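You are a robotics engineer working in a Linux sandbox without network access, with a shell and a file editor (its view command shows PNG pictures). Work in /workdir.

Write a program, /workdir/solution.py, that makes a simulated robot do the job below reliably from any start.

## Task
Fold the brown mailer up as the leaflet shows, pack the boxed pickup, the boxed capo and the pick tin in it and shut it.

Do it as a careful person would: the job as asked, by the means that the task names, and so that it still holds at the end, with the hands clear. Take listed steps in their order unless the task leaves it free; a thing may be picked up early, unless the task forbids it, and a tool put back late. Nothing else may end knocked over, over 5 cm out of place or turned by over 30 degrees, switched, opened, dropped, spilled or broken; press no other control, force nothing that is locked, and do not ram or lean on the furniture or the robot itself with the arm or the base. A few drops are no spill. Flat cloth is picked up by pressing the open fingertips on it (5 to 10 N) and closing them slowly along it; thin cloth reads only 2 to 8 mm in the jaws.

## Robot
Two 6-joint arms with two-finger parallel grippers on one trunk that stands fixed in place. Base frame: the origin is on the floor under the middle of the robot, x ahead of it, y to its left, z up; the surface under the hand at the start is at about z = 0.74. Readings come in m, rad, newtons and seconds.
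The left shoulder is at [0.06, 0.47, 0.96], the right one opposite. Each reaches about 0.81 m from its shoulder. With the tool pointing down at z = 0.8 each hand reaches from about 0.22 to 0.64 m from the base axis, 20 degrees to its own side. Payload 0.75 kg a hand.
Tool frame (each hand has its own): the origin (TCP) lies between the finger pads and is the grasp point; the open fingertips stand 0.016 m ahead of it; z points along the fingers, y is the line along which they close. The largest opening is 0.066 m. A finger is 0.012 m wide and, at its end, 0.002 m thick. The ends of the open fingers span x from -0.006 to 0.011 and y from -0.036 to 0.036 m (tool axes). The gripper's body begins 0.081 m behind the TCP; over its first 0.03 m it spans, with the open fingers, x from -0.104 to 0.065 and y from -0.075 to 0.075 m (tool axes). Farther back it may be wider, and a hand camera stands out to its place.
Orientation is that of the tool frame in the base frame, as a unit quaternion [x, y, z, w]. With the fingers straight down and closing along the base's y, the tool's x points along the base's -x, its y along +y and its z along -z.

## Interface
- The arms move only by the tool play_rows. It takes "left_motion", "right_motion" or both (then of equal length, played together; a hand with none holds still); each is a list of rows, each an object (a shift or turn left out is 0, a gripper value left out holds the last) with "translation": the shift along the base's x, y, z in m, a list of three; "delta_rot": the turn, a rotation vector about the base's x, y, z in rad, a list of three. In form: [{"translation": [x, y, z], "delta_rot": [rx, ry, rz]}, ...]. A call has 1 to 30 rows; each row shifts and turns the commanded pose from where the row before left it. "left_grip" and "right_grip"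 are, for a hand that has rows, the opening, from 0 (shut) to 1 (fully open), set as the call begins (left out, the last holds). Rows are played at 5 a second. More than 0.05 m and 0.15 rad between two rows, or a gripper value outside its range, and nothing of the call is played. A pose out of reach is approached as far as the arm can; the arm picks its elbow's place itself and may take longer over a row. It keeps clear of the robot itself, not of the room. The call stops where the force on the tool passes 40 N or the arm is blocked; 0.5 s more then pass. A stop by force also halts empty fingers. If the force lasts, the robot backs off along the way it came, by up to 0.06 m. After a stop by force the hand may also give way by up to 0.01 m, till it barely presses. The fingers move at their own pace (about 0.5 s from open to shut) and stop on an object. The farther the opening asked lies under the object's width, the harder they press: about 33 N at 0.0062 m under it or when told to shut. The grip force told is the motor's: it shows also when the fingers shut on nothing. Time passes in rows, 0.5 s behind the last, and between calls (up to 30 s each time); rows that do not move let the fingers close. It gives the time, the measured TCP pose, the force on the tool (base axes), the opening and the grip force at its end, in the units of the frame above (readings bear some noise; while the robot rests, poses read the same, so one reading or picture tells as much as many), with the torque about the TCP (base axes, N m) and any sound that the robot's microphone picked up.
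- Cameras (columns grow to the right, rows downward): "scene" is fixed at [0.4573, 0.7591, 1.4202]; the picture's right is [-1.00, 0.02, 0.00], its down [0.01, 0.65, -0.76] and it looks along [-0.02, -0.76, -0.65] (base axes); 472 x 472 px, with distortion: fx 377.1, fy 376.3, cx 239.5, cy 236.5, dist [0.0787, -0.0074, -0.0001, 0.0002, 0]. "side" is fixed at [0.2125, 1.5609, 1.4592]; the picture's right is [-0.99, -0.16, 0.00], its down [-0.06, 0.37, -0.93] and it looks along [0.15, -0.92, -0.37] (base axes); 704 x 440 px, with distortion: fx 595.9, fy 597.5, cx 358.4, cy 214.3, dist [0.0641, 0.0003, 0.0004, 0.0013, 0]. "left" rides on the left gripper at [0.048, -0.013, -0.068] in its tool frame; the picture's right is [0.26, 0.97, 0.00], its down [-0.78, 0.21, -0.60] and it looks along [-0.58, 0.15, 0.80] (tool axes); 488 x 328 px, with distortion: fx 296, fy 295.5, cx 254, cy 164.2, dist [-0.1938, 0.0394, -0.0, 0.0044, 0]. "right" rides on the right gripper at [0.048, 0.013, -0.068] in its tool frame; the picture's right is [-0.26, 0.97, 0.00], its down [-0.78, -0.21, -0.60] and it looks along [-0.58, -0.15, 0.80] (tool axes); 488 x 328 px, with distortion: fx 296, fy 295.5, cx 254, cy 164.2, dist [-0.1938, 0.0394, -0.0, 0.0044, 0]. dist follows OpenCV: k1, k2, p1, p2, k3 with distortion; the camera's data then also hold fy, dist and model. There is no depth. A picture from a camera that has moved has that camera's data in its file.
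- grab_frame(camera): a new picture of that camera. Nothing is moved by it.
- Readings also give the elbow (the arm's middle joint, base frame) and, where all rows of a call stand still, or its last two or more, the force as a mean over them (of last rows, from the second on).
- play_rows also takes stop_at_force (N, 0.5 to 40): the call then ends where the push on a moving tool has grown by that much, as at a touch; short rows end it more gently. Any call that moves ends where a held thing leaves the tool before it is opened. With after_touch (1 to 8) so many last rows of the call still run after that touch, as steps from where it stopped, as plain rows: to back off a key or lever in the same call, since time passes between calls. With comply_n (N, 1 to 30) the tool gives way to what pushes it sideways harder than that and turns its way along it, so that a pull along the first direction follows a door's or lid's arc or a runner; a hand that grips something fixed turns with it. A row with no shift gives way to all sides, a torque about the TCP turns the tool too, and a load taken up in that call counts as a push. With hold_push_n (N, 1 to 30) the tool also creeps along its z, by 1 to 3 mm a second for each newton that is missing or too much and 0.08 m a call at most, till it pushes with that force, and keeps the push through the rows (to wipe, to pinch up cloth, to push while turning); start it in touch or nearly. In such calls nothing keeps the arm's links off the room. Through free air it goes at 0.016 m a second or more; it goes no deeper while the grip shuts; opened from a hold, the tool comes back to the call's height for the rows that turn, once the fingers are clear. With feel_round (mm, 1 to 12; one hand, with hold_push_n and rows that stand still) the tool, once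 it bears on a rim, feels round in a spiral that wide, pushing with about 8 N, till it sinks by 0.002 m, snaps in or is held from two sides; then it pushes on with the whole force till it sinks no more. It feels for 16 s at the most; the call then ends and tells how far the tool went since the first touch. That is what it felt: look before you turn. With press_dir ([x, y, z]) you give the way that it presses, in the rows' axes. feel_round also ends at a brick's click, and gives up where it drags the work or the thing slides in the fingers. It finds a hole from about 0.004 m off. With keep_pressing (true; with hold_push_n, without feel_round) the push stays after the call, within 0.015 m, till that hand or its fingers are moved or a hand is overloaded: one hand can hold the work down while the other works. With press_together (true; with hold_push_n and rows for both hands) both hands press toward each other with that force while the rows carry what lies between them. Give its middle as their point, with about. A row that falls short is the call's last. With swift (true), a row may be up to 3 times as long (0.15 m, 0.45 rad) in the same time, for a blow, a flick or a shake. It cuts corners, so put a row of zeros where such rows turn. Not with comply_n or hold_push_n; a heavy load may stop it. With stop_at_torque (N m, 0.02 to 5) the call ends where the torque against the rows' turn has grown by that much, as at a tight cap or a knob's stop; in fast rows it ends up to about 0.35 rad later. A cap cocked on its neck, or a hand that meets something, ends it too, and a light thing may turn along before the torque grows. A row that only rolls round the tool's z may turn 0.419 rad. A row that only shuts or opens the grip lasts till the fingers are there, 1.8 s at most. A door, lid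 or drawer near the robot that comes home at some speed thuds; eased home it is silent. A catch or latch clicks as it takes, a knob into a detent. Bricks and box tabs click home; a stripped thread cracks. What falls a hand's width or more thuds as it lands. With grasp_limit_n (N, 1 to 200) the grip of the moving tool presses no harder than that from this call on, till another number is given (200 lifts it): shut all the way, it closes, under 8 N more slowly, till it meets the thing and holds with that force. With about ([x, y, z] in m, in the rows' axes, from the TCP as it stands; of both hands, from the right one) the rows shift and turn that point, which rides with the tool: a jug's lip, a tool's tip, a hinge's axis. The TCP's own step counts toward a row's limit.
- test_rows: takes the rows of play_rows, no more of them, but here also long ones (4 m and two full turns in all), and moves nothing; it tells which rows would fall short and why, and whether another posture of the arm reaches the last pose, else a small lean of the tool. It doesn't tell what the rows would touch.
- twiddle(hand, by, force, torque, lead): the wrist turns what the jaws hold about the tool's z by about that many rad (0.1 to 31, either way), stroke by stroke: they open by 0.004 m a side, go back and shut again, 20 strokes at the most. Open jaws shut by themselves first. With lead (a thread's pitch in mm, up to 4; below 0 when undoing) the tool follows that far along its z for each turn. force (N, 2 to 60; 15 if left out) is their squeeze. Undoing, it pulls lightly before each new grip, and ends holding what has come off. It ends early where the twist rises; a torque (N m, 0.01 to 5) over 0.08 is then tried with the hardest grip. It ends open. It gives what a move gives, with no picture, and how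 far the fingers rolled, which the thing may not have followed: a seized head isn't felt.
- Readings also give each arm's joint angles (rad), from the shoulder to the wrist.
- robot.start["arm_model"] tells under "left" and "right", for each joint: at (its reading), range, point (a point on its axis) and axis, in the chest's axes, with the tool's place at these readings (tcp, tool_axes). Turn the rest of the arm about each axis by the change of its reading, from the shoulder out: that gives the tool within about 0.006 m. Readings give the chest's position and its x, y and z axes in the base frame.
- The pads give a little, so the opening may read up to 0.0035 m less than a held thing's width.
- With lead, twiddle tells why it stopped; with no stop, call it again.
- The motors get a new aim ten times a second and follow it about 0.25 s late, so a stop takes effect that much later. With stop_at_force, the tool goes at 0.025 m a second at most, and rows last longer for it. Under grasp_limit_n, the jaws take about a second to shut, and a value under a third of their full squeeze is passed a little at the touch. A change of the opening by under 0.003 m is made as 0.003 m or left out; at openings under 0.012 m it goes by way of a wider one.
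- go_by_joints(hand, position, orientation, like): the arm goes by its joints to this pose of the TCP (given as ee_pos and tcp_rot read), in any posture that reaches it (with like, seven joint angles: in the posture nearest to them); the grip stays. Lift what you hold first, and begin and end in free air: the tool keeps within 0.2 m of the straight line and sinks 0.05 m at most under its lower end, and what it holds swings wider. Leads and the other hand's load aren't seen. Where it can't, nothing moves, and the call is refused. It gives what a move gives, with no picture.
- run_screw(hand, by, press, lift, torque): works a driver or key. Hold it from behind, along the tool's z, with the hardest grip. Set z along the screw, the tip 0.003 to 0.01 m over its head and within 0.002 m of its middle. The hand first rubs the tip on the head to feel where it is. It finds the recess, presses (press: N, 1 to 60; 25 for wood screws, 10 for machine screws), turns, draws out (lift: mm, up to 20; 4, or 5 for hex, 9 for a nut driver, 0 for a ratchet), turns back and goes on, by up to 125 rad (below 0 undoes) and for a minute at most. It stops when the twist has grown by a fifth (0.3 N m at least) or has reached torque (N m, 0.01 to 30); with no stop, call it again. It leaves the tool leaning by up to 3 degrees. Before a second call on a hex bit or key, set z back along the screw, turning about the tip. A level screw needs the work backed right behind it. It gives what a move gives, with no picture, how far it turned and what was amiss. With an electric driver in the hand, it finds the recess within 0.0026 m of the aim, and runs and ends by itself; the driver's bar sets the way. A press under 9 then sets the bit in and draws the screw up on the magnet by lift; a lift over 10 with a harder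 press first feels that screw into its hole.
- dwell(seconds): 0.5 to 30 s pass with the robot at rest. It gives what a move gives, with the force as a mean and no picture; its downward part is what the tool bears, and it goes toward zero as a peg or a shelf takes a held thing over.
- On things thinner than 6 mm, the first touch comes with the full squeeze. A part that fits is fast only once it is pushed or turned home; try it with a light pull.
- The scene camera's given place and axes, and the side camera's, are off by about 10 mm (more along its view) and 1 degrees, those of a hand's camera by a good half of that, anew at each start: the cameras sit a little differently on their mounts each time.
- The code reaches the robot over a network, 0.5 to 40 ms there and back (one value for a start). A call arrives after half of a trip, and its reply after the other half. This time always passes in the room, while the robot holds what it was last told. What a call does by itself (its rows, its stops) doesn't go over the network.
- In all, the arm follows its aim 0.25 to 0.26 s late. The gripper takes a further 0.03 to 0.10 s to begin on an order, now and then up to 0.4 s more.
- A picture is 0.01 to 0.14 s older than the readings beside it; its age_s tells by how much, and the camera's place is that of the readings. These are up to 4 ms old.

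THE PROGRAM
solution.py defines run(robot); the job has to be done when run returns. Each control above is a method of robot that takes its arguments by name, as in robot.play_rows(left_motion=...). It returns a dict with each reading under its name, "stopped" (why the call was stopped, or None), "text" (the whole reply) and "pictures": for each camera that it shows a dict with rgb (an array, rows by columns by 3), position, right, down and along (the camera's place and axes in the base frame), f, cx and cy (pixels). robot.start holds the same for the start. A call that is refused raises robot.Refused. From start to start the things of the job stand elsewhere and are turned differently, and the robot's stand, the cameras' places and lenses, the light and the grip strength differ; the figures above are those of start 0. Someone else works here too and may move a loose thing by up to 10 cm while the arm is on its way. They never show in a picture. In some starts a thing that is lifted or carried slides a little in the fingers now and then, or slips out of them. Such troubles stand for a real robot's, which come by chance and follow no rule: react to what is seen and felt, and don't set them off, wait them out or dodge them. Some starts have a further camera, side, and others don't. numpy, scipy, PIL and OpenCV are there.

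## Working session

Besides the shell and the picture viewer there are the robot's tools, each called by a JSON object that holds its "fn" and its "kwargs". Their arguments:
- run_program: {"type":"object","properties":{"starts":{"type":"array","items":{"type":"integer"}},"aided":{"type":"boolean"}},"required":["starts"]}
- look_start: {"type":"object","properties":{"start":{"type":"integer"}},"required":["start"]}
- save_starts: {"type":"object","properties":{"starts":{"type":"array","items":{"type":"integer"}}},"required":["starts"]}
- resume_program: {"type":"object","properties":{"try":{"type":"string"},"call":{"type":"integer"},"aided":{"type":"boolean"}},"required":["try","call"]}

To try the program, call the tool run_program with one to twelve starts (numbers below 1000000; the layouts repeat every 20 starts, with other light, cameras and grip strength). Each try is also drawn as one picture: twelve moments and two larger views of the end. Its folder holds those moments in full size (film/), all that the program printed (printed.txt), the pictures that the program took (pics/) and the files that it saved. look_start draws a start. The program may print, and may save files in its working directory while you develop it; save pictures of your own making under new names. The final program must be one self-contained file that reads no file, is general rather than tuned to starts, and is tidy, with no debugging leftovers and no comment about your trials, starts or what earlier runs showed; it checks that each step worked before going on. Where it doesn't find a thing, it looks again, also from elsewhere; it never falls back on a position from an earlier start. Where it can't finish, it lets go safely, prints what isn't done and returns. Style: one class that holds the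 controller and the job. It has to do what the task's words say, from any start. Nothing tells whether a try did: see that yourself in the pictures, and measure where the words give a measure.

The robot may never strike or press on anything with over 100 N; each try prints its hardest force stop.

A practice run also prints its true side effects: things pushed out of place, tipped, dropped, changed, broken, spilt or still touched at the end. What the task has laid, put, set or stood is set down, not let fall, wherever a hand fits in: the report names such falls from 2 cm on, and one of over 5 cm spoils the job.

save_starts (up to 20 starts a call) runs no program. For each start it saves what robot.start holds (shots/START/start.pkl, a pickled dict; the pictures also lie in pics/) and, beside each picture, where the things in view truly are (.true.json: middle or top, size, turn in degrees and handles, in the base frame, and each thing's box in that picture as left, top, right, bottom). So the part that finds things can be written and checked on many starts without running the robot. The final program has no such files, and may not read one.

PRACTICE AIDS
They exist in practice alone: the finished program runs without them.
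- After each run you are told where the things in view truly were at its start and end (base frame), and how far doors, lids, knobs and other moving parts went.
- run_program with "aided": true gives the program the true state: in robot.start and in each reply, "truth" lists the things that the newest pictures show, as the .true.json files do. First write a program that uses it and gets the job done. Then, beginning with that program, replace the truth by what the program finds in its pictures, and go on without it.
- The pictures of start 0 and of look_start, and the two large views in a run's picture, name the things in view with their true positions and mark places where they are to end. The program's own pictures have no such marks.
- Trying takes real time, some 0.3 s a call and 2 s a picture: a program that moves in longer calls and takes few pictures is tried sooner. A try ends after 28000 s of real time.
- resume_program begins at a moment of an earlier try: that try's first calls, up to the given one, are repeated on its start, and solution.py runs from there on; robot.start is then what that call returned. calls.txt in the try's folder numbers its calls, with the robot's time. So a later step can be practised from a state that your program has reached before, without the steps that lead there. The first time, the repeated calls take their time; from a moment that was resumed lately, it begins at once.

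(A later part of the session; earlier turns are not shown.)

```bash
cd /workdir; cat src/b_arm.py
```

```text
class MailerPacker:
    """The controller of both arms, and the job."""

    def __init__(self, robot):
        self.robot = robot
        self.reading = robot.start
        self.shoulder, self.links, self.limits = {}, {}, {}
        for hand in HANDS:
            self.read_arm_model(hand, robot.start['arm_model'][hand])
        self.offset = {hand: np.zeros(6) for hand in HANDS}
        self.bias = {hand: np.zeros(6) for hand in HANDS}
        self.push = {hand: np.zeros(3) for hand in HANDS}
        self.sent, self.goal, self.aim, self.lag = {}, {}, {}, {}
        self.pinching, self.clicks = set(), 0
        self.box = np.eye(4)
        self.folds = dict.fromkeys(PANELS, 0.0)

    # ---- kinematics

    def read_arm_model(self, hand, model):
        chest = np.array(self.reading['chest position']) * 1000
        points = np.array(model['point']) * 1000 + chest
        tcp = np.array(model['tcp']) * 1000 + chest
        self.shoulder[hand] = points[1]
        self.links[hand] = np.linalg.norm([points[3] - points[1], points[5] - points[3], tcp - points[5]], axis=1)
        tool = Rotation.from_matrix(np.transpose(model['tool_axes'])).as_matrix()
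        zero = self.joints(hand, pose_of(tool, tcp) @ TCP_TO_TIP) - np.delete(model['at'], 2)
        self.limits[hand] = np.delete(model['range'], 2, axis=0) + (zero * [0, 1, 1, 0, 0, 0])[:, None]

    def joints(self, hand, pose):
        """The joint angles for poses of the fingertips; the elbow's is negative out of reach."""
        upper, fore, tool = self.links[hand]
        wrist = (pose @ inverse(TCP_TO_TIP))[..., :3, 3] - tool * pose[..., :3, 2] - self.shoulder[hand]
        far = np.linalg.norm(wrist, axis=-1)
        bend = np.arccos(np.clip((far ** 2 - upper ** 2 - fore ** 2) / (2 * upper * fore), -1, 1))
        waist = np.arctan2(wrist[..., 1], wrist[..., 0])
        dip = -np.arcsin(wrist[..., 2] / far) - np.arctan2(fore * np.sin(bend), upper + fore * np.cos(bend))
        forearm = spin(UP, np.degrees(waist)) @ spin(Y, np.degrees(dip + bend))
        m = np.swapaxes(forearm[..., :3, :3], -1, -2) @ pose[..., :3, :3] @ WRIST_TO_TOOL.T
        return np.stack([waist, dip, bend - np.maximum(0, far - upper - fore) / 100,
                         np.arctan2(m[..., 1, 0], -m[..., 2, 0]), np.arccos(np.clip(m[..., 0, 0], -1, 1)),
                         np.arctan2(m[..., 0, 1], m[..., 0, 2])], -1)

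    def chain(self, hand, joints):
        """The pose of the fingertips, and each joint's axis and place."""
        rot, place, axes, places = np.eye(3), self.shoulder[hand], [], []
        upper, fore, tool = self.links[hand]
        for axis, angle, length in zip((UP, Y, Y, X, Y, X), joints, (0, upper, fore, 0, 0, tool)):
            axes.append(rot @ axis)
            places.append(place)
            rot = rot @ cv2.Rodrigues(axis * angle)[0]
            place = place + length * rot[:, 0]
        return pose_of(rot @ WRIST_TO_TOOL, place) @ TCP_TO_TIP, np.array(axes), np.array(places)

    def slack(self, hand, poses):
        """How much room (about in rad) a run of poses leaves to the arm's limits and to its platform."""
        q = self.joints(hand, poses)
        q[..., 5] = np.unwrap(q[..., 5], axis=-1)
        low, high = self.limits[hand].T
        corners = apply(poses, GRIPPER_CORNERS)
        platform = np.maximum(corners[..., 0] - PLATFORM_EDGE, corners[..., 2] - PLATFORM_TOP).min(-1)
        return np.min([high[1] - q[..., 1], (q[..., 2] - 0.25) / 2, high[2] - q[..., 2], 2.4 - abs(q[..., 3]),
                       high[4] - q[..., 4], q[..., 4] - 0.1, high[5] - abs(q[..., 5]), (platform - 12) / 200],
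                      axis=(0, -1))

    # ---- readings

    def read_pose(self, hand):
        rot = Rotation.from_quat(self.reading[hand + '_tcp_rot']).as_matrix()
        return pose_of(rot, np.array(self.reading[hand + '_ee_pos']) * 1000) @ TCP_TO_TIP

    def read_joints(self, hand):
        return self.joints(hand, self.read_pose(hand))

    def tip(self, hand):
        """Where the fingertips truly are."""
        return self.chain(hand, self.read_joints(hand) + self.offset[hand])[0]

    def width(self, hand):
        return self.reading[hand + '_gripper_width'] * 1000

    def call(self, control, **arguments):
        reply = getattr(self.robot, control)(**arguments)
        if 'left_ee_pos' in reply:
            self.reading = reply
        self.clicks += reply['text'].count('click')
        return reply

    def wait(self, seconds):
        self.call('dwell', seconds=seconds)

    # ---- motion

    def give(self, hand, joints):
        """Each joint's sag, the band in which its friction holds it, and its lever on the fingertips."""
        pose, axes, places = self.chain(hand, joints)
        weight = np.cross(axes, pose[:3, 3] - 116 * pose[:3, 2] - places)[:, 2]
        band = JOINT_FRICTION + SHOULDER_FRICTION * abs(weight) * np.eye(6)[1]
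        return weight * JOINT_SAG + self.bias[hand], band, np.cross(axes, pose[:3, 3] - places)

    def resume(self, hand, sent=None):
        """Take up control of a hand from where it stands; after a stop, the robot has aimed it to stay there."""
        joints = self.read_joints(hand)
        sag, band, _ = self.give(hand, joints)
        sent = self.chain(hand, joints + sag)[0] if sent is None else sent
        self.sent[hand], self.goal[hand], self.aim[hand] = sent, self.tip(hand), joints
        self.push[hand] = np.zeros(3)
        self.lag[hand] = np.clip((self.joints(hand, sent) - joints - sag) / band, -1, 1)

    def order(self, hand, pose, push):
        """The pose to send, so that the soft arm comes to a pose and pushes there with a force."""
        joints = self.joints(hand, pose) - self.offset[hand]
        sag, band, levers = self.give(hand, joints)
        aim = joints + levers @ push / JOINT_STIFFNESS
        self.lag[hand] = np.clip(self.lag[hand] + (aim - self.aim[hand]) / 0.0012, -1, 1)
        self.goal[hand], self.aim[hand], self.push[hand] = pose, aim, push
        return self.chain(hand, aim + sag + band * self.lag[hand])[0]

    def rows_to(self, hand, pose, count):
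        a, b = self.sent[hand] @ inverse(TCP_TO_TIP), pose @ inverse(TCP_TO_TIP)
        self.sent[hand] = pose
        return [{'translation': ((b - a)[:3, 3] / count / 1000).tolist(),
                 'delta_rot': (turn_between(a, b) / count).tolist()}] * count

    def steps_between(self, a, b, step, turn):
        return int(np.ceil(max(np.linalg.norm((b - a)[:3, 3]) / step,
                               np.degrees(np.linalg.norm(turn_between(a, b))) / turn, 1e-6)))

    def move_hands(self, ways, step=25, turn=6, push=None, grip=None, squeeze=None, least=1):
        """Lead one hand or both through poses, of which each has as many; a push grows along the first leg."""
        plan = [{hand: (self.goal[hand], self.push[hand]) for hand in ways}]
        for leg in zip(*ways.values()):
            begin = plan[-1]
            count = max(least, *(self.steps_between(begin[hand][0], pose, step, turn) for hand, pose in zip(ways, leg)))
            for part in np.arange(1, count + 1) / count:
                plan.append({})
                for hand, pose in zip(ways, leg):
                    start, force = begin[hand]
                    pose = blend(start, pose, part)
                    if self.slack(hand, pose[None]) < BEYOND_REACH:
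                        raise Trouble(f'the {hand} hand cannot reach {pose[:3, 3].round()}')
                    plan[-1][hand] = pose, force if push is None else force + part * (np.asarray(push, float) - force)
        jaws = {} if grip is None else {'grasp_limit_n': squeeze or 200, **{hand + '_grip': grip / OPEN for hand in ways}}
        self.play(plan[1:], jaws)

    def play(self, plan, jaws, tries=4):
        """Play a list of poses and pushes. Card that only brushes past the jaws does not end it."""
        rows, places = {hand: [] for hand in plan[0]}, []
        for place, targets in enumerate(plan):
            orders = {hand: self.order(hand, *target) for hand, target in targets.items()}
            split = max(self.steps_between(self.sent[hand], pose, 46, 8.4) for hand, pose in orders.items())
            places += [place] * split
            for hand, pose in orders.items():
                rows[hand] += self.rows_to(hand, pose, split)
        for first in range(0, len(places), 30):
            motions = {hand + '_motion': rows[hand][first:first + 30] for hand in rows}
            stopped = self.call('play_rows', **motions, **jaws)['stopped']
            if stopped:
                for hand in rows:
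                    self.resume(hand)
                row = re.search(r'row (\d+).*left the tool', stopped)
                if not row or not tries or self.pinching & set(rows):
                    raise Trouble(f'the arm was stopped: {stopped}')
                return self.play(plan[places[min(first + int(row[1]), len(places)) - 1]:], jaws, tries - 1)

    def move(self, hand, *way, **how):
        self.move_hands({hand: way or [self.goal[hand]]}, **how)

    def correct(self, hand):
        """Take out what the model of sag and friction has missed."""
        if np.linalg.norm((self.tip(hand) - self.goal[hand])[:3, 3]) > 1:
            joints = self.read_joints(hand)
            error = self.aim[hand] - joints
            sag, band, _ = self.give(hand, joints)
            strain = self.joints(hand, self.sent[hand]) - joints - sag
            self.lag[hand] = np.where(abs(error) > 0.0015, np.sign(error), self.lag[hand])
            short = (np.sign(error) == np.sign(strain)) & (abs(strain) > band)
            self.bias[hand] += short * 0.6 * np.clip(strain - band * self.lag[hand], -0.005, 0.005)
            self.move(hand)

    def go_home(self, hand):
        pose = hand_pose((330, -300 * SIDE[hand], 950), 180)
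        tcp = pose @ inverse(TCP_TO_TIP)
        self.call('go_by_joints', hand=hand, position=(tcp[:3, 3] / 1000).tolist(),
                  orientation=Rotation.from_matrix(tcp[:3, :3]).as_quat().tolist())
        self.resume(hand, pose)

    def raised(self, hand, pose, height):
        """A pose over the given one that the arm can take, leaning more toward its shoulder if it must."""
        high = shift(UP * max(0, TABLE + height - pose[2, 3])) @ pose
        axis = np.cross(UP, self.shoulder[hand] - high[:3, 3])
        tries = np.array([spin(axis, angle, high[:3, 3]) @ high for angle in (0, 5, -5, 10, -10, 15, 20, 30, 40)])
        return tries[np.argmax(np.minimum(self.slack(hand, tries[:, None]), 0.06))]

    def route(self, hand, a, b, end):
        """Poses from here to an end by way of two others, turning the wrist the way that its joints allow."""
        qa, qb = self.joints(hand, a), self.joints(hand, b)
        count = max(int(abs(qb - qa).max() / 0.12) + 1, self.steps_between(a, b, 40, 90))
        across = [self.raised(hand, pose_of(self.chain(hand, qa + part * (qb - qa))[0][:3, :3], blend(a, b, part)[:3, 3]), 0)
                  for part in np.arange(1, count + 1) / count]
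        return np.array([blend(self.goal[hand], a, part) for part in (0, 0.3, 0.6, 1)] + across
                        + [blend(b, end, part) for part in (0.4, 0.7, 1)])

    def obstacles(self, hand):
        """The standing panels of the mailer, and the other hand."""
        poses, other = panel_poses(self.folds), OTHER[hand]
        card = np.vstack([apply(self.box @ poses[name], points) for name, points in PANEL_POINTS.items()])
        return cKDTree(np.vstack([card[card[:, 2] > TABLE + 12], apply(self.goal[other], gripper_points(self.width(other)))]))

    def crowding(self, hand, poses, obstacles, width):
        """How much nearer to things and to the arm's limits a route comes than its two ends make necessary."""
        points = apply(poses, gripper_points(width))
        room = np.minimum(obstacles.query(points, distance_upper_bound=CLEARANCE)[0].min(1), CLEARANCE)
        room = np.minimum(room, points[:, :len(GRIPPER_BODY), 2].min(1) - TABLE)
        gone = np.cumsum(np.r_[0, np.linalg.norm(np.diff(points[:, 0], axis=0), axis=1)]) / 4
        short = 0
        for have, enough in ((room, CLEARANCE), (self.slack(hand, poses[:, None]) * 250, 12)):
            need = np.minimum(np.minimum(have[0] + gone, have[-1] + gone[-1] - gone), enough)
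            short += (np.maximum(need - have - 2, 0) ** 2).sum()
        return short

    def travel(self, hand, pose, height=110, grip=None):
        """Go up, across and down to a pose, by a way round the mailer and the other hand."""
        corners = self.raised(hand, self.goal[hand], height), self.raised(hand, pose, height)
        obstacles, width = self.obstacles(hand), max(self.width(hand), grip or 0)
        random, detour, least = np.random.default_rng(0), np.zeros((2, 6)), np.inf
        trial = detour
        for _ in range(160):
            trial[:, 2] = np.maximum(trial[:, 2], 0)
            poses = self.route(hand, *(pose_of(Rotation.from_rotvec(by[3:] / 200).as_matrix() @ corner[:3, :3], corner[:3, 3] + by[:3])
                                       for corner, by in zip(corners, trial)), pose)
            crowding = self.crowding(hand, poses, obstacles, width)
            if crowding + (trial ** 2).sum() / 2000 < least:
                least, detour, way = crowding + (trial ** 2).sum() / 2000, trial, poses
                if crowding < 4:
                    break
            trial = detour + random.normal(0, random.choice((12, 30)), (2, 6)) * (random.random((2, 6)) < 0.5)
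        self.move(hand, *way[1:-3], step=40, turn=7.5, push=(0, 0, 0))
        self.move(hand, pose, step=30, grip=grip)

    def park(self, hand):
        y = max(330, self.box[1, 3] + 270) if hand == 'left' else -280
        self.travel(hand, hand_pose((350, y, 930), 180), height=150)
```

```bash
cd /workdir; cat src/c_ops.py
```

```text
    # ---- holding and moving the mailer

    def touch_down(self, hand, pose):
        """Lower the hand past a pose until something holds it up; gives the pose where that is."""
        for depth in np.arange(2, 13, 1.5):
            self.move(hand, shift(-depth * UP) @ pose, step=3)
            above = self.tip(hand)[2, 3] - self.goal[hand][2, 3]
            if above > 1.8:
                return shift(above * UP) @ self.goal[hand]
        raise Trouble(f'the {hand} hand touched nothing')

    def hold(self, hand, pose, force):
        """Press on the card with the shut fingertips."""
        self.travel(hand, shift(10 * UP) @ pose, grip=0)
        self.correct(hand)
        self.move(hand, self.touch_down(hand, pose), push=-force * UP, least=3)

    def let_go(self, hand, grip=None, back=50):
        self.pinching.discard(hand)
        self.move(hand, push=(0, 0, 0), grip=grip, least=2)
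        self.move(hand, self.goal[hand] @ shift(0, 0, -back), step=15)

    def on_panel(self, panel, grip, folds=None):
        """The pose of a hand that has this grip on a panel, with some folds changed."""
        return self.box @ panel_poses({**self.folds, **(folds or {})})[panel] @ grip

    def pinch(self, hand, pose, wide=46, back=40):
        self.travel(hand, pose @ shift(0, 0, -back), grip=wide)
        self.correct(hand)
        self.move(hand, pose, step=10)
        self.move(hand, grip=0, least=4)
        self.pinching.add(hand)
        self.peek('pinch', hand)  #DEV

    def turn(self, hand, panel, grip, fold, angle, step=7):
        """Change a fold with a hand that has pinched a panel."""
        angles = np.linspace(self.folds[fold], angle, int(abs(angle - self.folds[fold]) / step) + 2)[1:]
        self.move(hand, *(self.on_panel(panel, grip, {fold: a}) for a in angles), turn=7.5)
        self.folds[fold] = angle

    def slide(self, spot, pose_for):
        """Take the mailer to a spot with the hands that hold it."""
        start = spot_of(self.box)
        count = int(max(abs(spot - start) / (12, 12, 3))) + 1
        boxes = [on_table(*(start + part * (spot - start))) for part in np.arange(1, count + 1) / count]
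        self.box = boxes[-1]
        self.move_hands({hand: [place(box) for box in boxes] for hand, place in pose_for.items()})

    def carry(self, hand, spot):
        grip = inverse(self.box) @ self.goal[hand]
        self.slide(spot, {hand: lambda box: box @ grip})

    def easy_pose(self, hand, point):
        """A pose at a point that leans toward the hand's shoulder as much as its reach needs."""
        x, y, _ = self.shoulder[hand] - point
        bearing = np.degrees(np.arctan2(y, x))
        return hand_pose(point, bearing, np.clip((np.hypot(x, y) - 490) / 5, 0, 48), bearing)

    def drag(self, spot):
        """Move the flat blank with the fingertips of both hands."""
        points = {'left': (-70, 0, CARD), 'right': (205, 0, CARD)}
        for hand, point in points.items():
            self.hold(hand, self.easy_pose(hand, apply(self.box, point)), 5)
            points[hand] = apply(inverse(self.box), self.goal[hand][:3, 3])
        self.slide(spot, {hand: lambda box, hand=hand: self.easy_pose(hand, apply(box, points[hand])) for hand in HANDS})
        for hand in HANDS:
            self.let_go(hand)

    # ---- folding a panel up from the table

    def close_lightly(self, hand, pose, force):
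        """Make a small move while the jaws close with a light force, and wait until they are still."""
        before = self.width(hand)
        self.move(hand, pose, step=2, grip=20, squeeze=force)
        while before - self.width(hand) > 0.6:
            before = self.width(hand)
            self.wait(0.5)

    def catch_edge(self, hand, finger, length, force, spring):
        """Bend a flat panel past its springy range by the friction of one fingertip, which the jaws keep on its edge."""
        tilt = 7
        for attempt in range(5):
            outside = finger(0, length + 5, tilt, OPEN)
            self.travel(hand, shift(9 * UP) @ outside, height=15 if attempt else 90, grip=OPEN)
            self.correct(hand)
            self.box = shift(UP * (self.touch_down(hand, outside) - outside)[2, 3]) @ self.box
            low = finger(0, length - 3, tilt, OPEN)
            for rise in np.arange(-1.5, 4.5, 0.8):
                self.close_lightly(hand, shift(rise * UP) @ low, force)
            width, lift = self.width(hand), 0
            off = self.goal[hand] @ inverse(finger(3, length, tilt, width))
            for angle in np.arange(5.5, spring + 24, 2.5):
                self.close_lightly(hand, shift(lift * UP) @ off @ finger(angle, length, tilt + max(0, angle - 20) / 3, width), force)
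                lift = 0.6 * (self.goal[hand] - self.tip(hand))[2, 3] + 0.4 * lift
                self.line.append(f'{angle:.0f}:{self.now.get(self.watch, 0):.0f}/{self.width(hand):.0f}/{self.reading[hand + "_gripper_force"]:.0f}')  #DEV
                if self.width(hand) < 24:
                    break
            self.move(hand, grip=OPEN, least=2)
            self.move(hand, finger(angle, length + 10, 15, OPEN), finger(10, length + 10, 15, OPEN), step=10)
            self.peek('caught', hand)  #DEV
            if angle > spring + 14:
                return
        raise Trouble('the edge did not come up')

    def finger_at(self, panel, along, camera):
        """A function that puts the outer finger at an angle and a radius from a flat panel's crease."""
        _, point, way, _ = PANELS[panel]
        frame = shift(*np.add(point, along), 0) @ spin(UP, np.degrees(np.arctan2(way[1], way[0])))
        self.watch = panel  #DEV

        def finger(angle, radius, tilt, width=36):
            place = spin(Y, -angle) @ shift(radius, 0, 0) @ spin(Y, angle + tilt)
            return self.box @ frame @ place @ shift(-width / 2, 0, 0) @ hand_pose((0, 0, 0), camera)

        return finger

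    def push_over(self, hand, finger, length, top, tilt, lean, seconds):
        """Push a panel up from its raised edge and over to a top angle, so that it comes to rest upright."""
        self.move(hand, *(finger(angle, length, tilt) @ shift(0, 0, np.interp(angle, (8, 25, 66), (7, 13, 21)))
                          for angle in np.linspace(8, 90 - tilt, 8)), step=2.5)
        self.peek('up', hand)  #DEV
        sweep = [finger(angle, length - 21, np.interp(angle, (90, 125), (tilt, lean))) for angle in np.linspace(95 - tilt, top - 4, 10)]
        self.move(hand, *sweep, step=7)
        self.peek('top', hand)  #DEV
        self.wait(seconds)
        self.move(hand, *sweep[::-1], shift(30 * UP) @ finger(65, length - 5, 24), step=12)
        self.peek('free', hand)  #DEV

    def fold_flat(self, hand, panel, along, length, camera, top, lean, seconds, force=3):
        finger = self.finger_at(panel, along, camera)
        self.catch_edge(hand, finger, length, force, 28 if 'top' in panel else 11)
        tilt = 8 if 'top' in panel else 24
        self.move(hand, finger(5, length + 20, tilt), grip=36, step=8)
        self.move(hand, finger(1.5, length + 5, tilt), step=4)
        self.correct(hand)
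        self.push_over(hand, finger, length, top, tilt, lean, seconds)
        self.folds[panel] = 91
        if 'top' in panel:
            self.folds[panel.replace('top', 'inner')] = 12

    # ---- folding what stands

    def swing(self, hand, panel, grip, top, seconds, folds=None):
        """Pinch a panel and fold it to a top angle, so that it comes to rest square."""
        self.pinch(hand, self.on_panel(panel, grip), wide=40)
        self.folds.update(folds or {})
        self.turn(hand, panel, grip, panel, top)
        self.peek('top', hand)  #DEV
        self.wait(seconds)
        self.turn(hand, panel, grip, panel, 85)
        self.let_go(hand, 25)
        self.peek('free', hand)  #DEV

    def raise_outer(self, hand, slant=45):
        side = SIDE[hand]
        grip = grip_at(216 * side, 8, 90 + 90 * side, side) @ spin(Y, -slant)
        top, inner = self.folds[hand + ' top'], self.folds[hand + ' inner']

        def pose(outer, undo):
            return self.on_panel(hand + ' inner', grip, {hand + ' outer': outer, hand + ' top': top - undo * 0.8, hand + ' inner': inner - undo * 0.2})

        self.pinch(hand, pose(0, 0))
        self.move(hand, *(pose(73 * part, 62 * part) for part in np.linspace(0.1, 1, 10)), push=-side * self.box[:3, 0])
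        self.peek('raised', hand)  #DEV
        self.wait(5)
        self.move(hand, *(pose(73 - 31 * part, 62 - 37 * part) for part in np.linspace(0.2, 1, 5)), push=(0, 0, 0))
        self.let_go(hand, 40)
        self.folds[hand + ' outer'] = 38

    def straddle(self, hand, slant, angle, tilt, radius, width):
        """Open jaws over a side wall, of which the outer finger bears on the wall."""
        side = SIDE[hand]
        wall = self.box @ shift(0, 2.2 * slant - 64, 0) @ spin(UP, 90 - 90 * side) @ shift(103.2, 0, CARD / 2) @ spin(Y, -angle)
        touch = 69.2 if angle + tilt < 90 else radius
        return (wall @ shift(touch, 0, -CARD / 2) @ spin(Y, angle + tilt) @ shift(-width / 2, 0, radius - touch)
                @ hand_pose((0, 0, 0), -90 * side) @ spin(Y, -slant))

    def roll(self, hand, slant):
        first = self.folds[hand + ' outer']
        entry = self.straddle(hand, slant, first - 6, 55, 58, OPEN)
        self.travel(hand, entry @ shift(0, 0, -45), grip=OPEN)
        self.correct(hand)
        self.move(hand, entry, step=8)
        self.peek('straddle', hand)  #DEV
        self.move(hand, *(self.straddle(hand, slant, angle, np.interp(angle, (55, 90), (55, 42)), 55, OPEN)
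                          for angle in np.linspace(first, 90, 10)), step=6, push=-2 * SIDE[hand] * self.box[:3, 0])
        self.peek('upright', hand)  #DEV
        for tilt, radius, width in ((22, 55, OPEN), (10, 55, 56), (3, 48, 48), (3, 38, 42), (3, 33, 32), (0, 31, 22)):
            self.move(hand, self.straddle(hand, slant, 90, tilt, radius, width), grip=width, step=4, turn=4)
        self.peek('rolled', hand)  #DEV
        self.latch(hand, self.straddle(hand, slant, 90, 0, 30, 14))
        self.folds.update({hand + ' outer': 90, hand + ' top': 90, hand + ' inner': 90})

    def latch(self, hand, pose):
        """Squeeze the inner wall home in pulses, for its tabs drag on the floor; then wipe it down until they click."""
        self.clicks = 0
        rocked = spin(self.box[:3, 1], 7 * SIDE[hand], pose[:3, 3]) @ pose
        for _ in range(10):
            self.move(hand, pose, grip=0, least=3, push=(0, 0, 0))
            self.peek('shut', hand)  #DEV
            if self.width(hand) < 9.5:
                break
            if self.width(hand) > 14:
                self.move(hand, rocked, turn=3)
                self.peek('rock', hand)  #DEV
            self.move(hand, grip=0, squeeze=5, least=3)
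            self.move(hand, pose, turn=3)
            self.peek('light', hand)  #DEV
        else:
            raise Trouble('the inner wall did not come home')
        self.move(hand, grip=0, squeeze=5, least=4)
        height = self.tip(hand)[2, 3]
        for force in np.arange(4, 18, 1.5):
            self.move(hand, push=-force * UP, least=2)
            self.peek(f'f{force}', hand)  #DEV
            if height - self.tip(hand)[2, 3] > (5 if self.clicks else 12):
                break
        self.move(hand, push=(0, 0, 0), least=2)
        self.move(hand, grip=0, least=2)
        self.pinching.add(hand)
        self.peek('latched', hand)  #DEV

    def hold_wall(self, hand):
        self.pinch(hand, self.straddle(hand, 33, 90, 0, 42, 10), wide=44, back=55)

    # ---- packing

    def goods_grip(self, item):
        """Of the two slanted grips on a thing that lies at a pose, the one that the arm reaches better."""
        grips = [item @ hand_pose((0, 0, 7), camera, PACK_SLANT, camera + 180) for camera in (0, 180)]
        return max(grips, key=lambda grip: self.slack('right', np.array([grip, shift(90 * UP) @ grip])))

    def pick(self, item):
        grip = self.goods_grip(item)
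        self.travel('right', shift(35 * UP) @ grip, grip=OPEN)
        self.correct('right')
        self.move('right', grip, step=8)
        self.move('right', grip=0, squeeze=14, least=6)
        self.pinching.add('right')
        self.peek('picked', 'right')  #DEV

    def place(self, x):
        pose = self.box @ shift(x, 1, CARD + 7) @ spin(Y, -x / 7) @ hand_pose((0, 0, 0), 90, PACK_SLANT, -90)
        self.travel('right', shift(85 * UP) @ pose, height=115)
        self.correct('right')
        self.peek('over', 'right')  #DEV
        self.move('right', shift(6 * UP) @ pose, step=10)
        self.move('right', self.touch_down('right', pose))
        self.move('right', shift(6 * self.box[:3, 1]) @ self.goal['right'], step=3)
        self.pinching.discard('right')
        self.move('right', grip=self.width('right') + 8, least=2)
        self.peek('placed', 'right')  #DEV
        self.move('right', shift(85 * UP) @ self.goal['right'], step=12)

    # ---- shutting

    def wing_pusher(self, hand, angle, slant=28):
        """Open jaws beside the standing lid, of which the front finger bears on a wing."""
        side = SIDE[hand]
        point = apply(panel_poses({**self.folds, hand + ' wing': angle})[hand + ' wing'], (133 * side, 195, -1))
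        return self.box @ hand_pose(point + (0, OPEN / 2, 0), 90 - 90 * side, 90 - slant, 90 - 90 * side)

    def fold_wing(self, hand):
        """Push a wing round with one finger, then squeeze it toward the lid, so that it comes to rest just past square."""
        sweep = [self.wing_pusher(hand, angle) for angle in np.linspace(-25, 120, 14)]
        self.travel(hand, sweep[0], height=170, grip=OPEN)
        self.correct(hand)
        self.move(hand, *sweep[1:], step=6)
        self.peek('swept', hand)  #DEV
        for width, deeper in ((44, 7), (26, 12), (14, 15)):
            self.move(hand, shift(-deeper * SIDE[hand] * self.box[:3, 0]) @ sweep[-1], grip=width, step=3)
        self.peek('top', hand)  #DEV
        self.wait(8)
        self.move(hand, *sweep[:7:-1], sweep[8] @ shift(0, 0, -45), grip=OPEN, step=8)
        self.folds[hand + ' wing'] = 95
        self.peek('free', hand)  #DEV

    def tuck_pusher(self, lid, tuck, radius=38):
        point = apply(panel_poses({**self.folds, 'lid': lid, 'tuck': tuck})['tuck'], (0, 250.2 + radius, -3))
        return self.box @ hand_pose(point, -90, 33, -90)

    def shut(self, hand):
        rest = self.folds['tuck']
        self.travel(hand, self.tuck_pusher(0, rest - 20), height=250, grip=0)
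        self.correct(hand)
        for lid, tuck in ((0, rest), (10, 80), (20, 90), (30, 100), (40, 108), (50, 114), (58, 115), (65, 114), (71, 110), (77, 104)):
            self.move(hand, self.tuck_pusher(lid, tuck), step=5)
            self.folds.update(lid=lid, tuck=tuck)
            self.peek(f'{lid},{tuck}', hand)  #DEV
        self.move(hand, self.goal[hand] @ shift(0, 0, -50), step=8)
        self.peek('off', hand, 'side')  #DEV
        self.move(hand, self.box @ hand_pose((0, -45, 135), -90, 15, -90))
        self.move(hand, self.box @ hand_pose((0, -45, 76), -90, 15, -90), step=5)
        self.peek('down', hand)  #DEV
        self.move(hand, push=-10 * UP, least=4)
        self.peek('pressed', hand)  #DEV
        self.wait(10)
        self.let_go(hand)
        self.peek('free', hand, 'side')  #DEV
```

```bash
cd /workdir; cat d2/devsub.py d2/j1.py d2/dry.py
```

```text
import pickle, sys, traceback
np.set_printoptions(precision=1, suppress=True, linewidth=200)
DQ = {33: {'left': [-.5, .3, -.4, 2.1, .5, -.7], 'right': [.3, 0, -.1, -1.4, 1.4, .6]}}
SHORT = {'front wall': 'front', 'back wall': 'back', 'lid': 'lid', 'tuck flap': 'tuck'}
for _s in HANDS:
    SHORT.update({f'{_s} {a}': f'{_s} {b}' for a, b in (('front ear', 'front ear'), ('back ear', 'back ear'), ('lid wing', 'wing'),
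                  ('outer wall', 'outer'), ('wall top', 'top'), ('inner wall', 'inner'))})
def brief(n): return ''.join(w[0] for w in n.split()).upper() if ' ' in n else n[0].upper()
class Dev(MailerPacker):
    def begin(s):
        s.log = []; s.n = 0; s.truth = {}; s.now = {}; s.line = []; s.take(s.robot.start)
    def take(s, r):
        for t in r.get('truth') or []:
            s.truth[t['name']] = t
            if 'now' in t and t['name'][13:] in SHORT: s.now[SHORT[t['name'][13:]]] = t['now']
    def call(s, control, **k):
        r = super().call(control, **k); s.n += 1; s.take(r)
        e = {a: b for a, b in r.items() if a not in ('pictures', 'text')}
        e.update(control=control, goal=dict(s.goal), box=s.box, folds=dict(s.folds), n=s.n, offset=dict(s.offset), where=[f.name for f in traceback.extract_stack()[:-1] if 'solution' in f.filename][1:])
        if control == 'grab_frame': e['pic'] = (k['camera'], r['pictures'][k['camera']])
        for w in ('click', 'thud', 'crack'):
            if w in r.get('text', ''): print('SOUND', s.n, [l for l in r['text'].split('\n') if w in l][0][-90:])
        s.log.append(e); return r
    def true_box(s):
        m = s.truth['brown mailer']; return on_table(m['centre'][0] * 1000, m['centre'][1] * 1000, m['yaw'])
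    def trace(s, hand):
        p = apply(inverse(s.box), s.tip(hand)[:3, 3]); s.line.append(f'{p[2]:.1f}/{s.width(hand):.0f}')
    def peek(s, tag, *cams):
        if s.line: print('   ', ' '.join(s.line[i] for i in range(len(s.line)) if i % 3 == 0 or i == len(s.line) - 1)); s.line = []
        old = getattr(s, 'old', {})
        for c in cams:
            s.call('grab_frame', camera=c); s.log[-1]['tag'] = tag
        m = s.truth['brown mailer']; d = spot_of(inverse(s.box) @ s.true_box())
        t = ' '.join(f'{brief(k)}={v:.0f}' for k, v in s.now.items() if abs(v - old.get(k, 0)) > 1.5)
        s.old = dict(s.now)
        h = ''.join(f" w{s.width(c):.1f} e{(s.box[:3,:3].T @ (s.tip(c) - s.goal[c])[:3, 3]).round()}" for c in cams if c in HANDS)
        print(f"{s.n} {tag}: box{d.round()}{' tilt%d' % m['tilt'] if m['tilt'] else ''} {t}{h}")
    def locate(s, tag='at', *cams):
        s.peek(tag, *(cams or ['scene'])); s.box = s.true_box(); s.folds.update(s.now)
    def check(s, name):
        s.wait(.5)
        pickle.dump({k: v for k, v in s.__dict__.items() if k not in ('robot', 'log')}, open(f'ck_{name}.pkl', 'wb'))
        print('CHECK', name, s.n, f"t={s.reading['clock']:.0f}", spot_of(s.box).round(), ' '.join(f'{brief(k)}={v:.0f}' for k, v in s.now.items() if abs(v) > 1.5))
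def start_dev(cls, robot):
    d = cls.__new__(cls); d.pinching = set(); d.clicks = 0; todo = STAGES
    if RESUME:
        d.__dict__.update(pickle.load(open(f'/workdir/runs/{RESUME[0]}/ck_{RESUME[1]}.pkl', 'rb'))); d.robot = robot; d.log = []
        todo = STAGES[[f.__name__ for f in STAGES].index(RESUME[1]) + 1:]
    else:
        d.__init__(robot); d.begin(); d.offset = {h: np.radians(v) for h, v in DQ[33].items()}; d.box = d.true_box()
        for h in HANDS: d.go_home(h)
    names = [f.__name__ for f in todo]
    return d, todo[:names.index(UNTIL) + 1] if UNTIL in names else todo
def run(robot):
    d, todo = start_dev(Dev, robot)
    try:
        for f in todo:
            f(d); d.check(f.__name__)
    except Trouble as e:
        print('TROUBLE', d.n, e, [f.name for f in traceback.extract_tb(e.__traceback__)][1:]); d.peek('end', 'scene', 'side', 'left', 'right')
    finally:
        pickle.dump(d.log, open('log.pkl', 'wb'))
RESUME = UNTIL = None
def drag(d):
    d.drag(np.array([295,190,-95]));d.park('left');d.locate()
def ears(d):
    d.hold('right',d.box@hand_pose((75,92,CARD),0,30,0),13);d.locate()
    d.fold_flat('left','left back ear',(0,92),58.5,90,152,24,15);d.let_go('right');d.park('right')
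    d.hold('left',d.box@hand_pose((-45,92,CARD),270,18,240),13);d.locate()
    d.fold_flat('right','right back ear',(0,92),58.5,-90,156,33,15);d.park('right');d.let_go('left');d.park('left')
def rhook(d):
    d.hold('right',d.box@hand_pose((60,0,CARD),0,30,0),13);d.locate()
    d.fold_flat('left','left top',(0,0),72.1,90,170,20,5,2);d.let_go('right');d.park('right')
def lhook(d):
    d.hold('left',d.box@hand_pose((-40,0,CARD),270,20,150),13);d.locate()
    d.fold_flat('right','right top',(0,0),72.1,-90,170,25,5,2);d.park('right');d.let_go('left')
def carry(d):
    d.locate();g=grip_at(-132,96,-8,-1);d.pinch('left',d.on_panel('left back ear',g));d.turn('left','left back ear',g,'back',27);d.peek('lifted','side')
    for s in ((345,160,-55),(366,148,-7)):d.carry('left',np.array(s))
    d.turn('left','left back ear',g,'back',0);d.locate('down','scene','side')
def front(d):
    f=d.finger_at('front',(40,0),-90);d.travel('right',f(5,95,42),grip=36);d.correct('right');d.move('right',f(2,85,42),f(2.5,59,42),step=5)
    d.let_go('left',30)
    d.hold('left',d.box@hand_pose((40,30,CARD),180,40,100),9);d.locate('held','side','right')
    d.push_over('right',f,69.1,160,42,42,15);d.folds.update({'front':80,'left front ear':-12,'right front ear':-12});d.locate('front','scene','side')
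    if not d.folds['front']>60:raise Trouble('front')
LBE='left back ear'
def fears(d):
    d.park('right');d.let_go('left');d.locate();g=grip_at(-132,96,-52,1)
    d.pinch('left',d.on_panel(LBE,g));d.turn('left',LBE,g,'back',75);d.peek('up','side');d.wait(3);d.turn('left',LBE,g,'back',42)
    d.carry('left',np.array([325,190,-76]));d.locate()
    d.swing('right','right front ear',grip_at(139,-106,80,1),152,8,{'front':84});d.park('right');d.locate()
    if not d.folds['right front ear']>60:raise Trouble('front')
    d.carry('left',np.array([398,158,-52]));d.let_go('left',30);d.locate('fears','scene','side')
EAR=grip_at(-134,96,-65,1)
def back(d):
    d.pinch('left',d.on_panel(LBE,EAR));d.turn('left',LBE,EAR,'back',97);d.folds['back']=90
    d.move('left',push=-8*UP,least=3);d.locate('back','scene','side')
def router(d):d.raise_outer('right');d.locate()
def rroll(d):
    d.roll('right',35);d.locate()
def lear(d):
    d.let_go('left',30,80);d.park('left');d.locate();d.carry('right',np.array([405,152,-72]));d.locate('L','scene','side')
    d.swing('left','left front ear',grip_at(-139,-106,98,1),152,8,{'front':86});d.locate()
def louter(d):d.carry('right',np.array([400,150,-101]));d.locate();d.raise_outer('left',35);d.locate()
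def lroll(d):
    d.roll('left',27);d.locate()
    for h in HANDS:d.let_go(h,30,70);d.park(h)
    d.locate('box','scene','side')
def item(d,n):
    t=d.truth[n];return shift(0,0,9)@on_table(t['centre'][0]*1000,t['centre'][1]*1000,t['yaw'])
def goods(d):
    d.hold_wall('right');d.carry('right',np.array([358,92,-12]));d.let_go('right',30,70);d.locate()
    for n,x in(('boxed pickup',3),('boxed capo',53.5),('pick tin',-50.5)):
        d.pick(item(d,n));d.place(x);d.locate('in','right','scene');print(n,spot_of(inverse(d.box)@item(d,n)).round(),d.truth[n]['centre'][2],d.truth[n]['tilt'])
STAGES=[drag,ears,rhook,lhook,carry,front,fears,back,router,rroll,lear,louter,lroll,goods];RESUME=("058_start33","lroll")
"""dry run of solution.py's STAGES: reach slack, hand-hand and hand-card clearance"""
import sys,pickle,json,glob,numpy as np,runpy,traceback,cv2,collections
from scipy.spatial import cKDTree
G=runpy.run_path('/workdir/solution.py');globals().update({k:v for k,v in G.items() if k!='__name__'})
MailerPacker.move_hands.__globals__['BEYOND_REACH']=-99
def grid6(a,b,c,d,e,f,s=9):
    return np.stack(np.meshgrid(*[np.linspace(p,q,max(2,int(abs(q-p)/s)+1)) for p,q in((a,b),(c,d),(e,f))]),-1).reshape(-1,3)
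_C={}
def parts(w):
    w=round(w/2)*2
    if w not in _C:
        P={}
        for g,n in((1,'f+'),(-1,'f-')):
            P[n]=np.vstack([grid6(-3.5-26.5*min(1,d/64),8.5+18.5*min(1,d/64),g*w/2,g*(w/2+2+min(d,64)*.3),16-d,16-d) for d in np.arange(0,91,6)])
        P['rail']=grid6(-25,25,-76,76,-75,-102);P['cam']=grid6(38,62,-34,34,-68,-92);P['house']=grid6(-115,-25,-30,30,-90,-137);P['wrist']=grid6(-30,30,-35,35,-102,-230,14)
        _C[w]=(np.vstack(list(P.values()))-[2.5,0,16],np.array([k for k,v in P.items() for _ in v]))
    return _C[w]
def edges(o):
    o=cv2.convexHull(np.array(o,np.float32))[:,0].astype(float);d=np.roll(o,-1,0)-o;n=unit(np.c_[d[:,1],-d[:,0]]);return n,(n*o).sum(1)
ED={k:edges(v[3]) for k,v in PANELS.items()}
def clear(folds,pose,w,lim=10,skip=()):
    """pose in box frame"""
    P,N=parts(w);P=apply(pose,P);out={}
    for n,T in panel_poses(folds).items():
        if n is None or n in skip or (abs(T-np.eye(4)).max()<.02):continue
        Q=apply(inverse(T),P);d=np.hypot(np.maximum(0,(Q[:,:2]@ED[n][0].T-ED[n][1]).max(1)),np.maximum(0,abs(Q[:,2]-1.5)-1.5));i=d.argmin()
        if d[i]<lim:out[N[i]+':'+brief(n)]=round(d[i])
    m=np.char.str_len(N)>2;i=P[m,2].argmin()
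    if P[m][i,2]<lim:out[N[m][i]+':table']=round(P[m][i,2])
    return out
def apart(a,wa,b,wb):
    (P,N),(Q,M)=parts(wa),parts(wb);d,i=cKDTree(apply(a,P)).query(apply(b,Q));j=d.argmin();return round(d[j]),str(N[i[j]]),str(M[j])
class Dry(Dev):
    rec=[];w={'left':66,'right':66};quiet=True
    def call(s,control,**k):
        s.n+=1;return {'stopped':None}
    def go_home(s,h):s.goal[h]=s.sent[h]=hand_pose((330,-300*SIDE[h],950),180);s.push[h]=np.zeros(3)
    def tip(s,h):return s.goal[h]
    def width(s,h):return s.w[h]
    def touch_down(s,h,pose):s.move(h,pose);return pose
    def move_hands(s,ways,**k):
        if k.get('grip') is not None:
            for h in ways:s.w[h]=58 if (k.get('squeeze') or 200)<5 and k['grip']>10 else 42 if k.get('squeeze')==14 else k['grip']
        super().move_hands(ways,**k)
    def order(s,h,pose,push):
        s.goal[h],s.push[h]=pose,push;st=[f for f in traceback.extract_stack() if 'solution' in f.filename]
        s.rec.append(dict(tag=f'{st[0].name}:{st[0].lineno-L0} {st[1].name}'+('~' if any(f.name=='travel' for f in st) else ''),h=h,goal=dict(s.goal),w=dict(s.w),box=s.box,folds=dict(s.folds)));return pose
    def turn(s,hand,panel,grip,fold,angle,step=7):
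        for a in np.linspace(s.folds[fold],angle,int(abs(angle-s.folds[fold])/step)+2)[1:]:
            s.folds[fold]=a;s.move(hand,s.on_panel(panel,grip))
    def latch(s,h,p):s.move(h,p,shift(-8*UP)@p,grip=9)
    def peek(s,*a):pass
    def trace(s,*a):pass
    def locate(s,*a):pass
    def check(s,*a):pass
L0=[i for i,l in enumerate(open('/workdir/solution.py')) if l.startswith('RESUME = UNTIL')][0]+1
def fresh(n=13):
    class R:start=pickle.load(open(f'/workdir/shots/{n}/start.pkl','rb'))
    R.start['truth']=[t for f in glob.glob(f'/workdir/shots/{n}/pics/*.true.json') for t in json.load(open(f))['things']]
    return start_dev(Dry,R)
def report(d,rec,every=2,only=None):
    S=collections.OrderedDict()
    for r in rec:S.setdefault((r['tag'],r['h']),[]).append(r)
    for (tag,h),R in S.items():
        if only and not any(o in tag for o in only):continue
        sl=d.slack(h,np.array([r['goal'][h] for r in R])[:,None]).min();ap=(99,);cl={}
        for r in R[::every]+R[-1:]:
            a,b=r['goal']['left'],r['goal']['right']
            if np.linalg.norm((a-b)[:3,3])<380:ap=min(ap,apart(a,r['w']['left'],b,r['w']['right']))
            if not tag.endswith(('carry','drag')):
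              for k,v in clear(r['folds'],inverse(r['box'])@r['goal'][h],r['w'][h]).items():cl[k]=min(v,cl.get(k,99))
        if sl<0 and '-v' in sys.argv:
            p=min((r['goal'][h] for r in R),key=lambda p:d.slack(h,p[None]));c=apply(p,GRIPPER_CORNERS);print('   ',(inverse(R[0]['box'])@p)[:3,3].round(),np.array2string(d.joints(h,p),precision=2),'plat',round(np.maximum(c[:,0]-180,c[:,2]-833).min()))
        if sl<.04 or ap[0]<35 or cl:print(tag,h[0],f'slack {sl:.2f}' if sl<.04 else '',ap if ap[0]<35 else '',' '.join(f'{k}={v}' for k,v in cl.items()))
if __name__=='__main__':
    d,todo=fresh()
    try:
        for f in todo:f(d)
    except Trouble as e:print('TROUBLE',e,[(f.name,f.lineno-L0) for f in traceback.extract_tb(e.__traceback__)][1:3])
    report(d,d.rec,only=sys.argv[1:]);print('calls',d.n)
```

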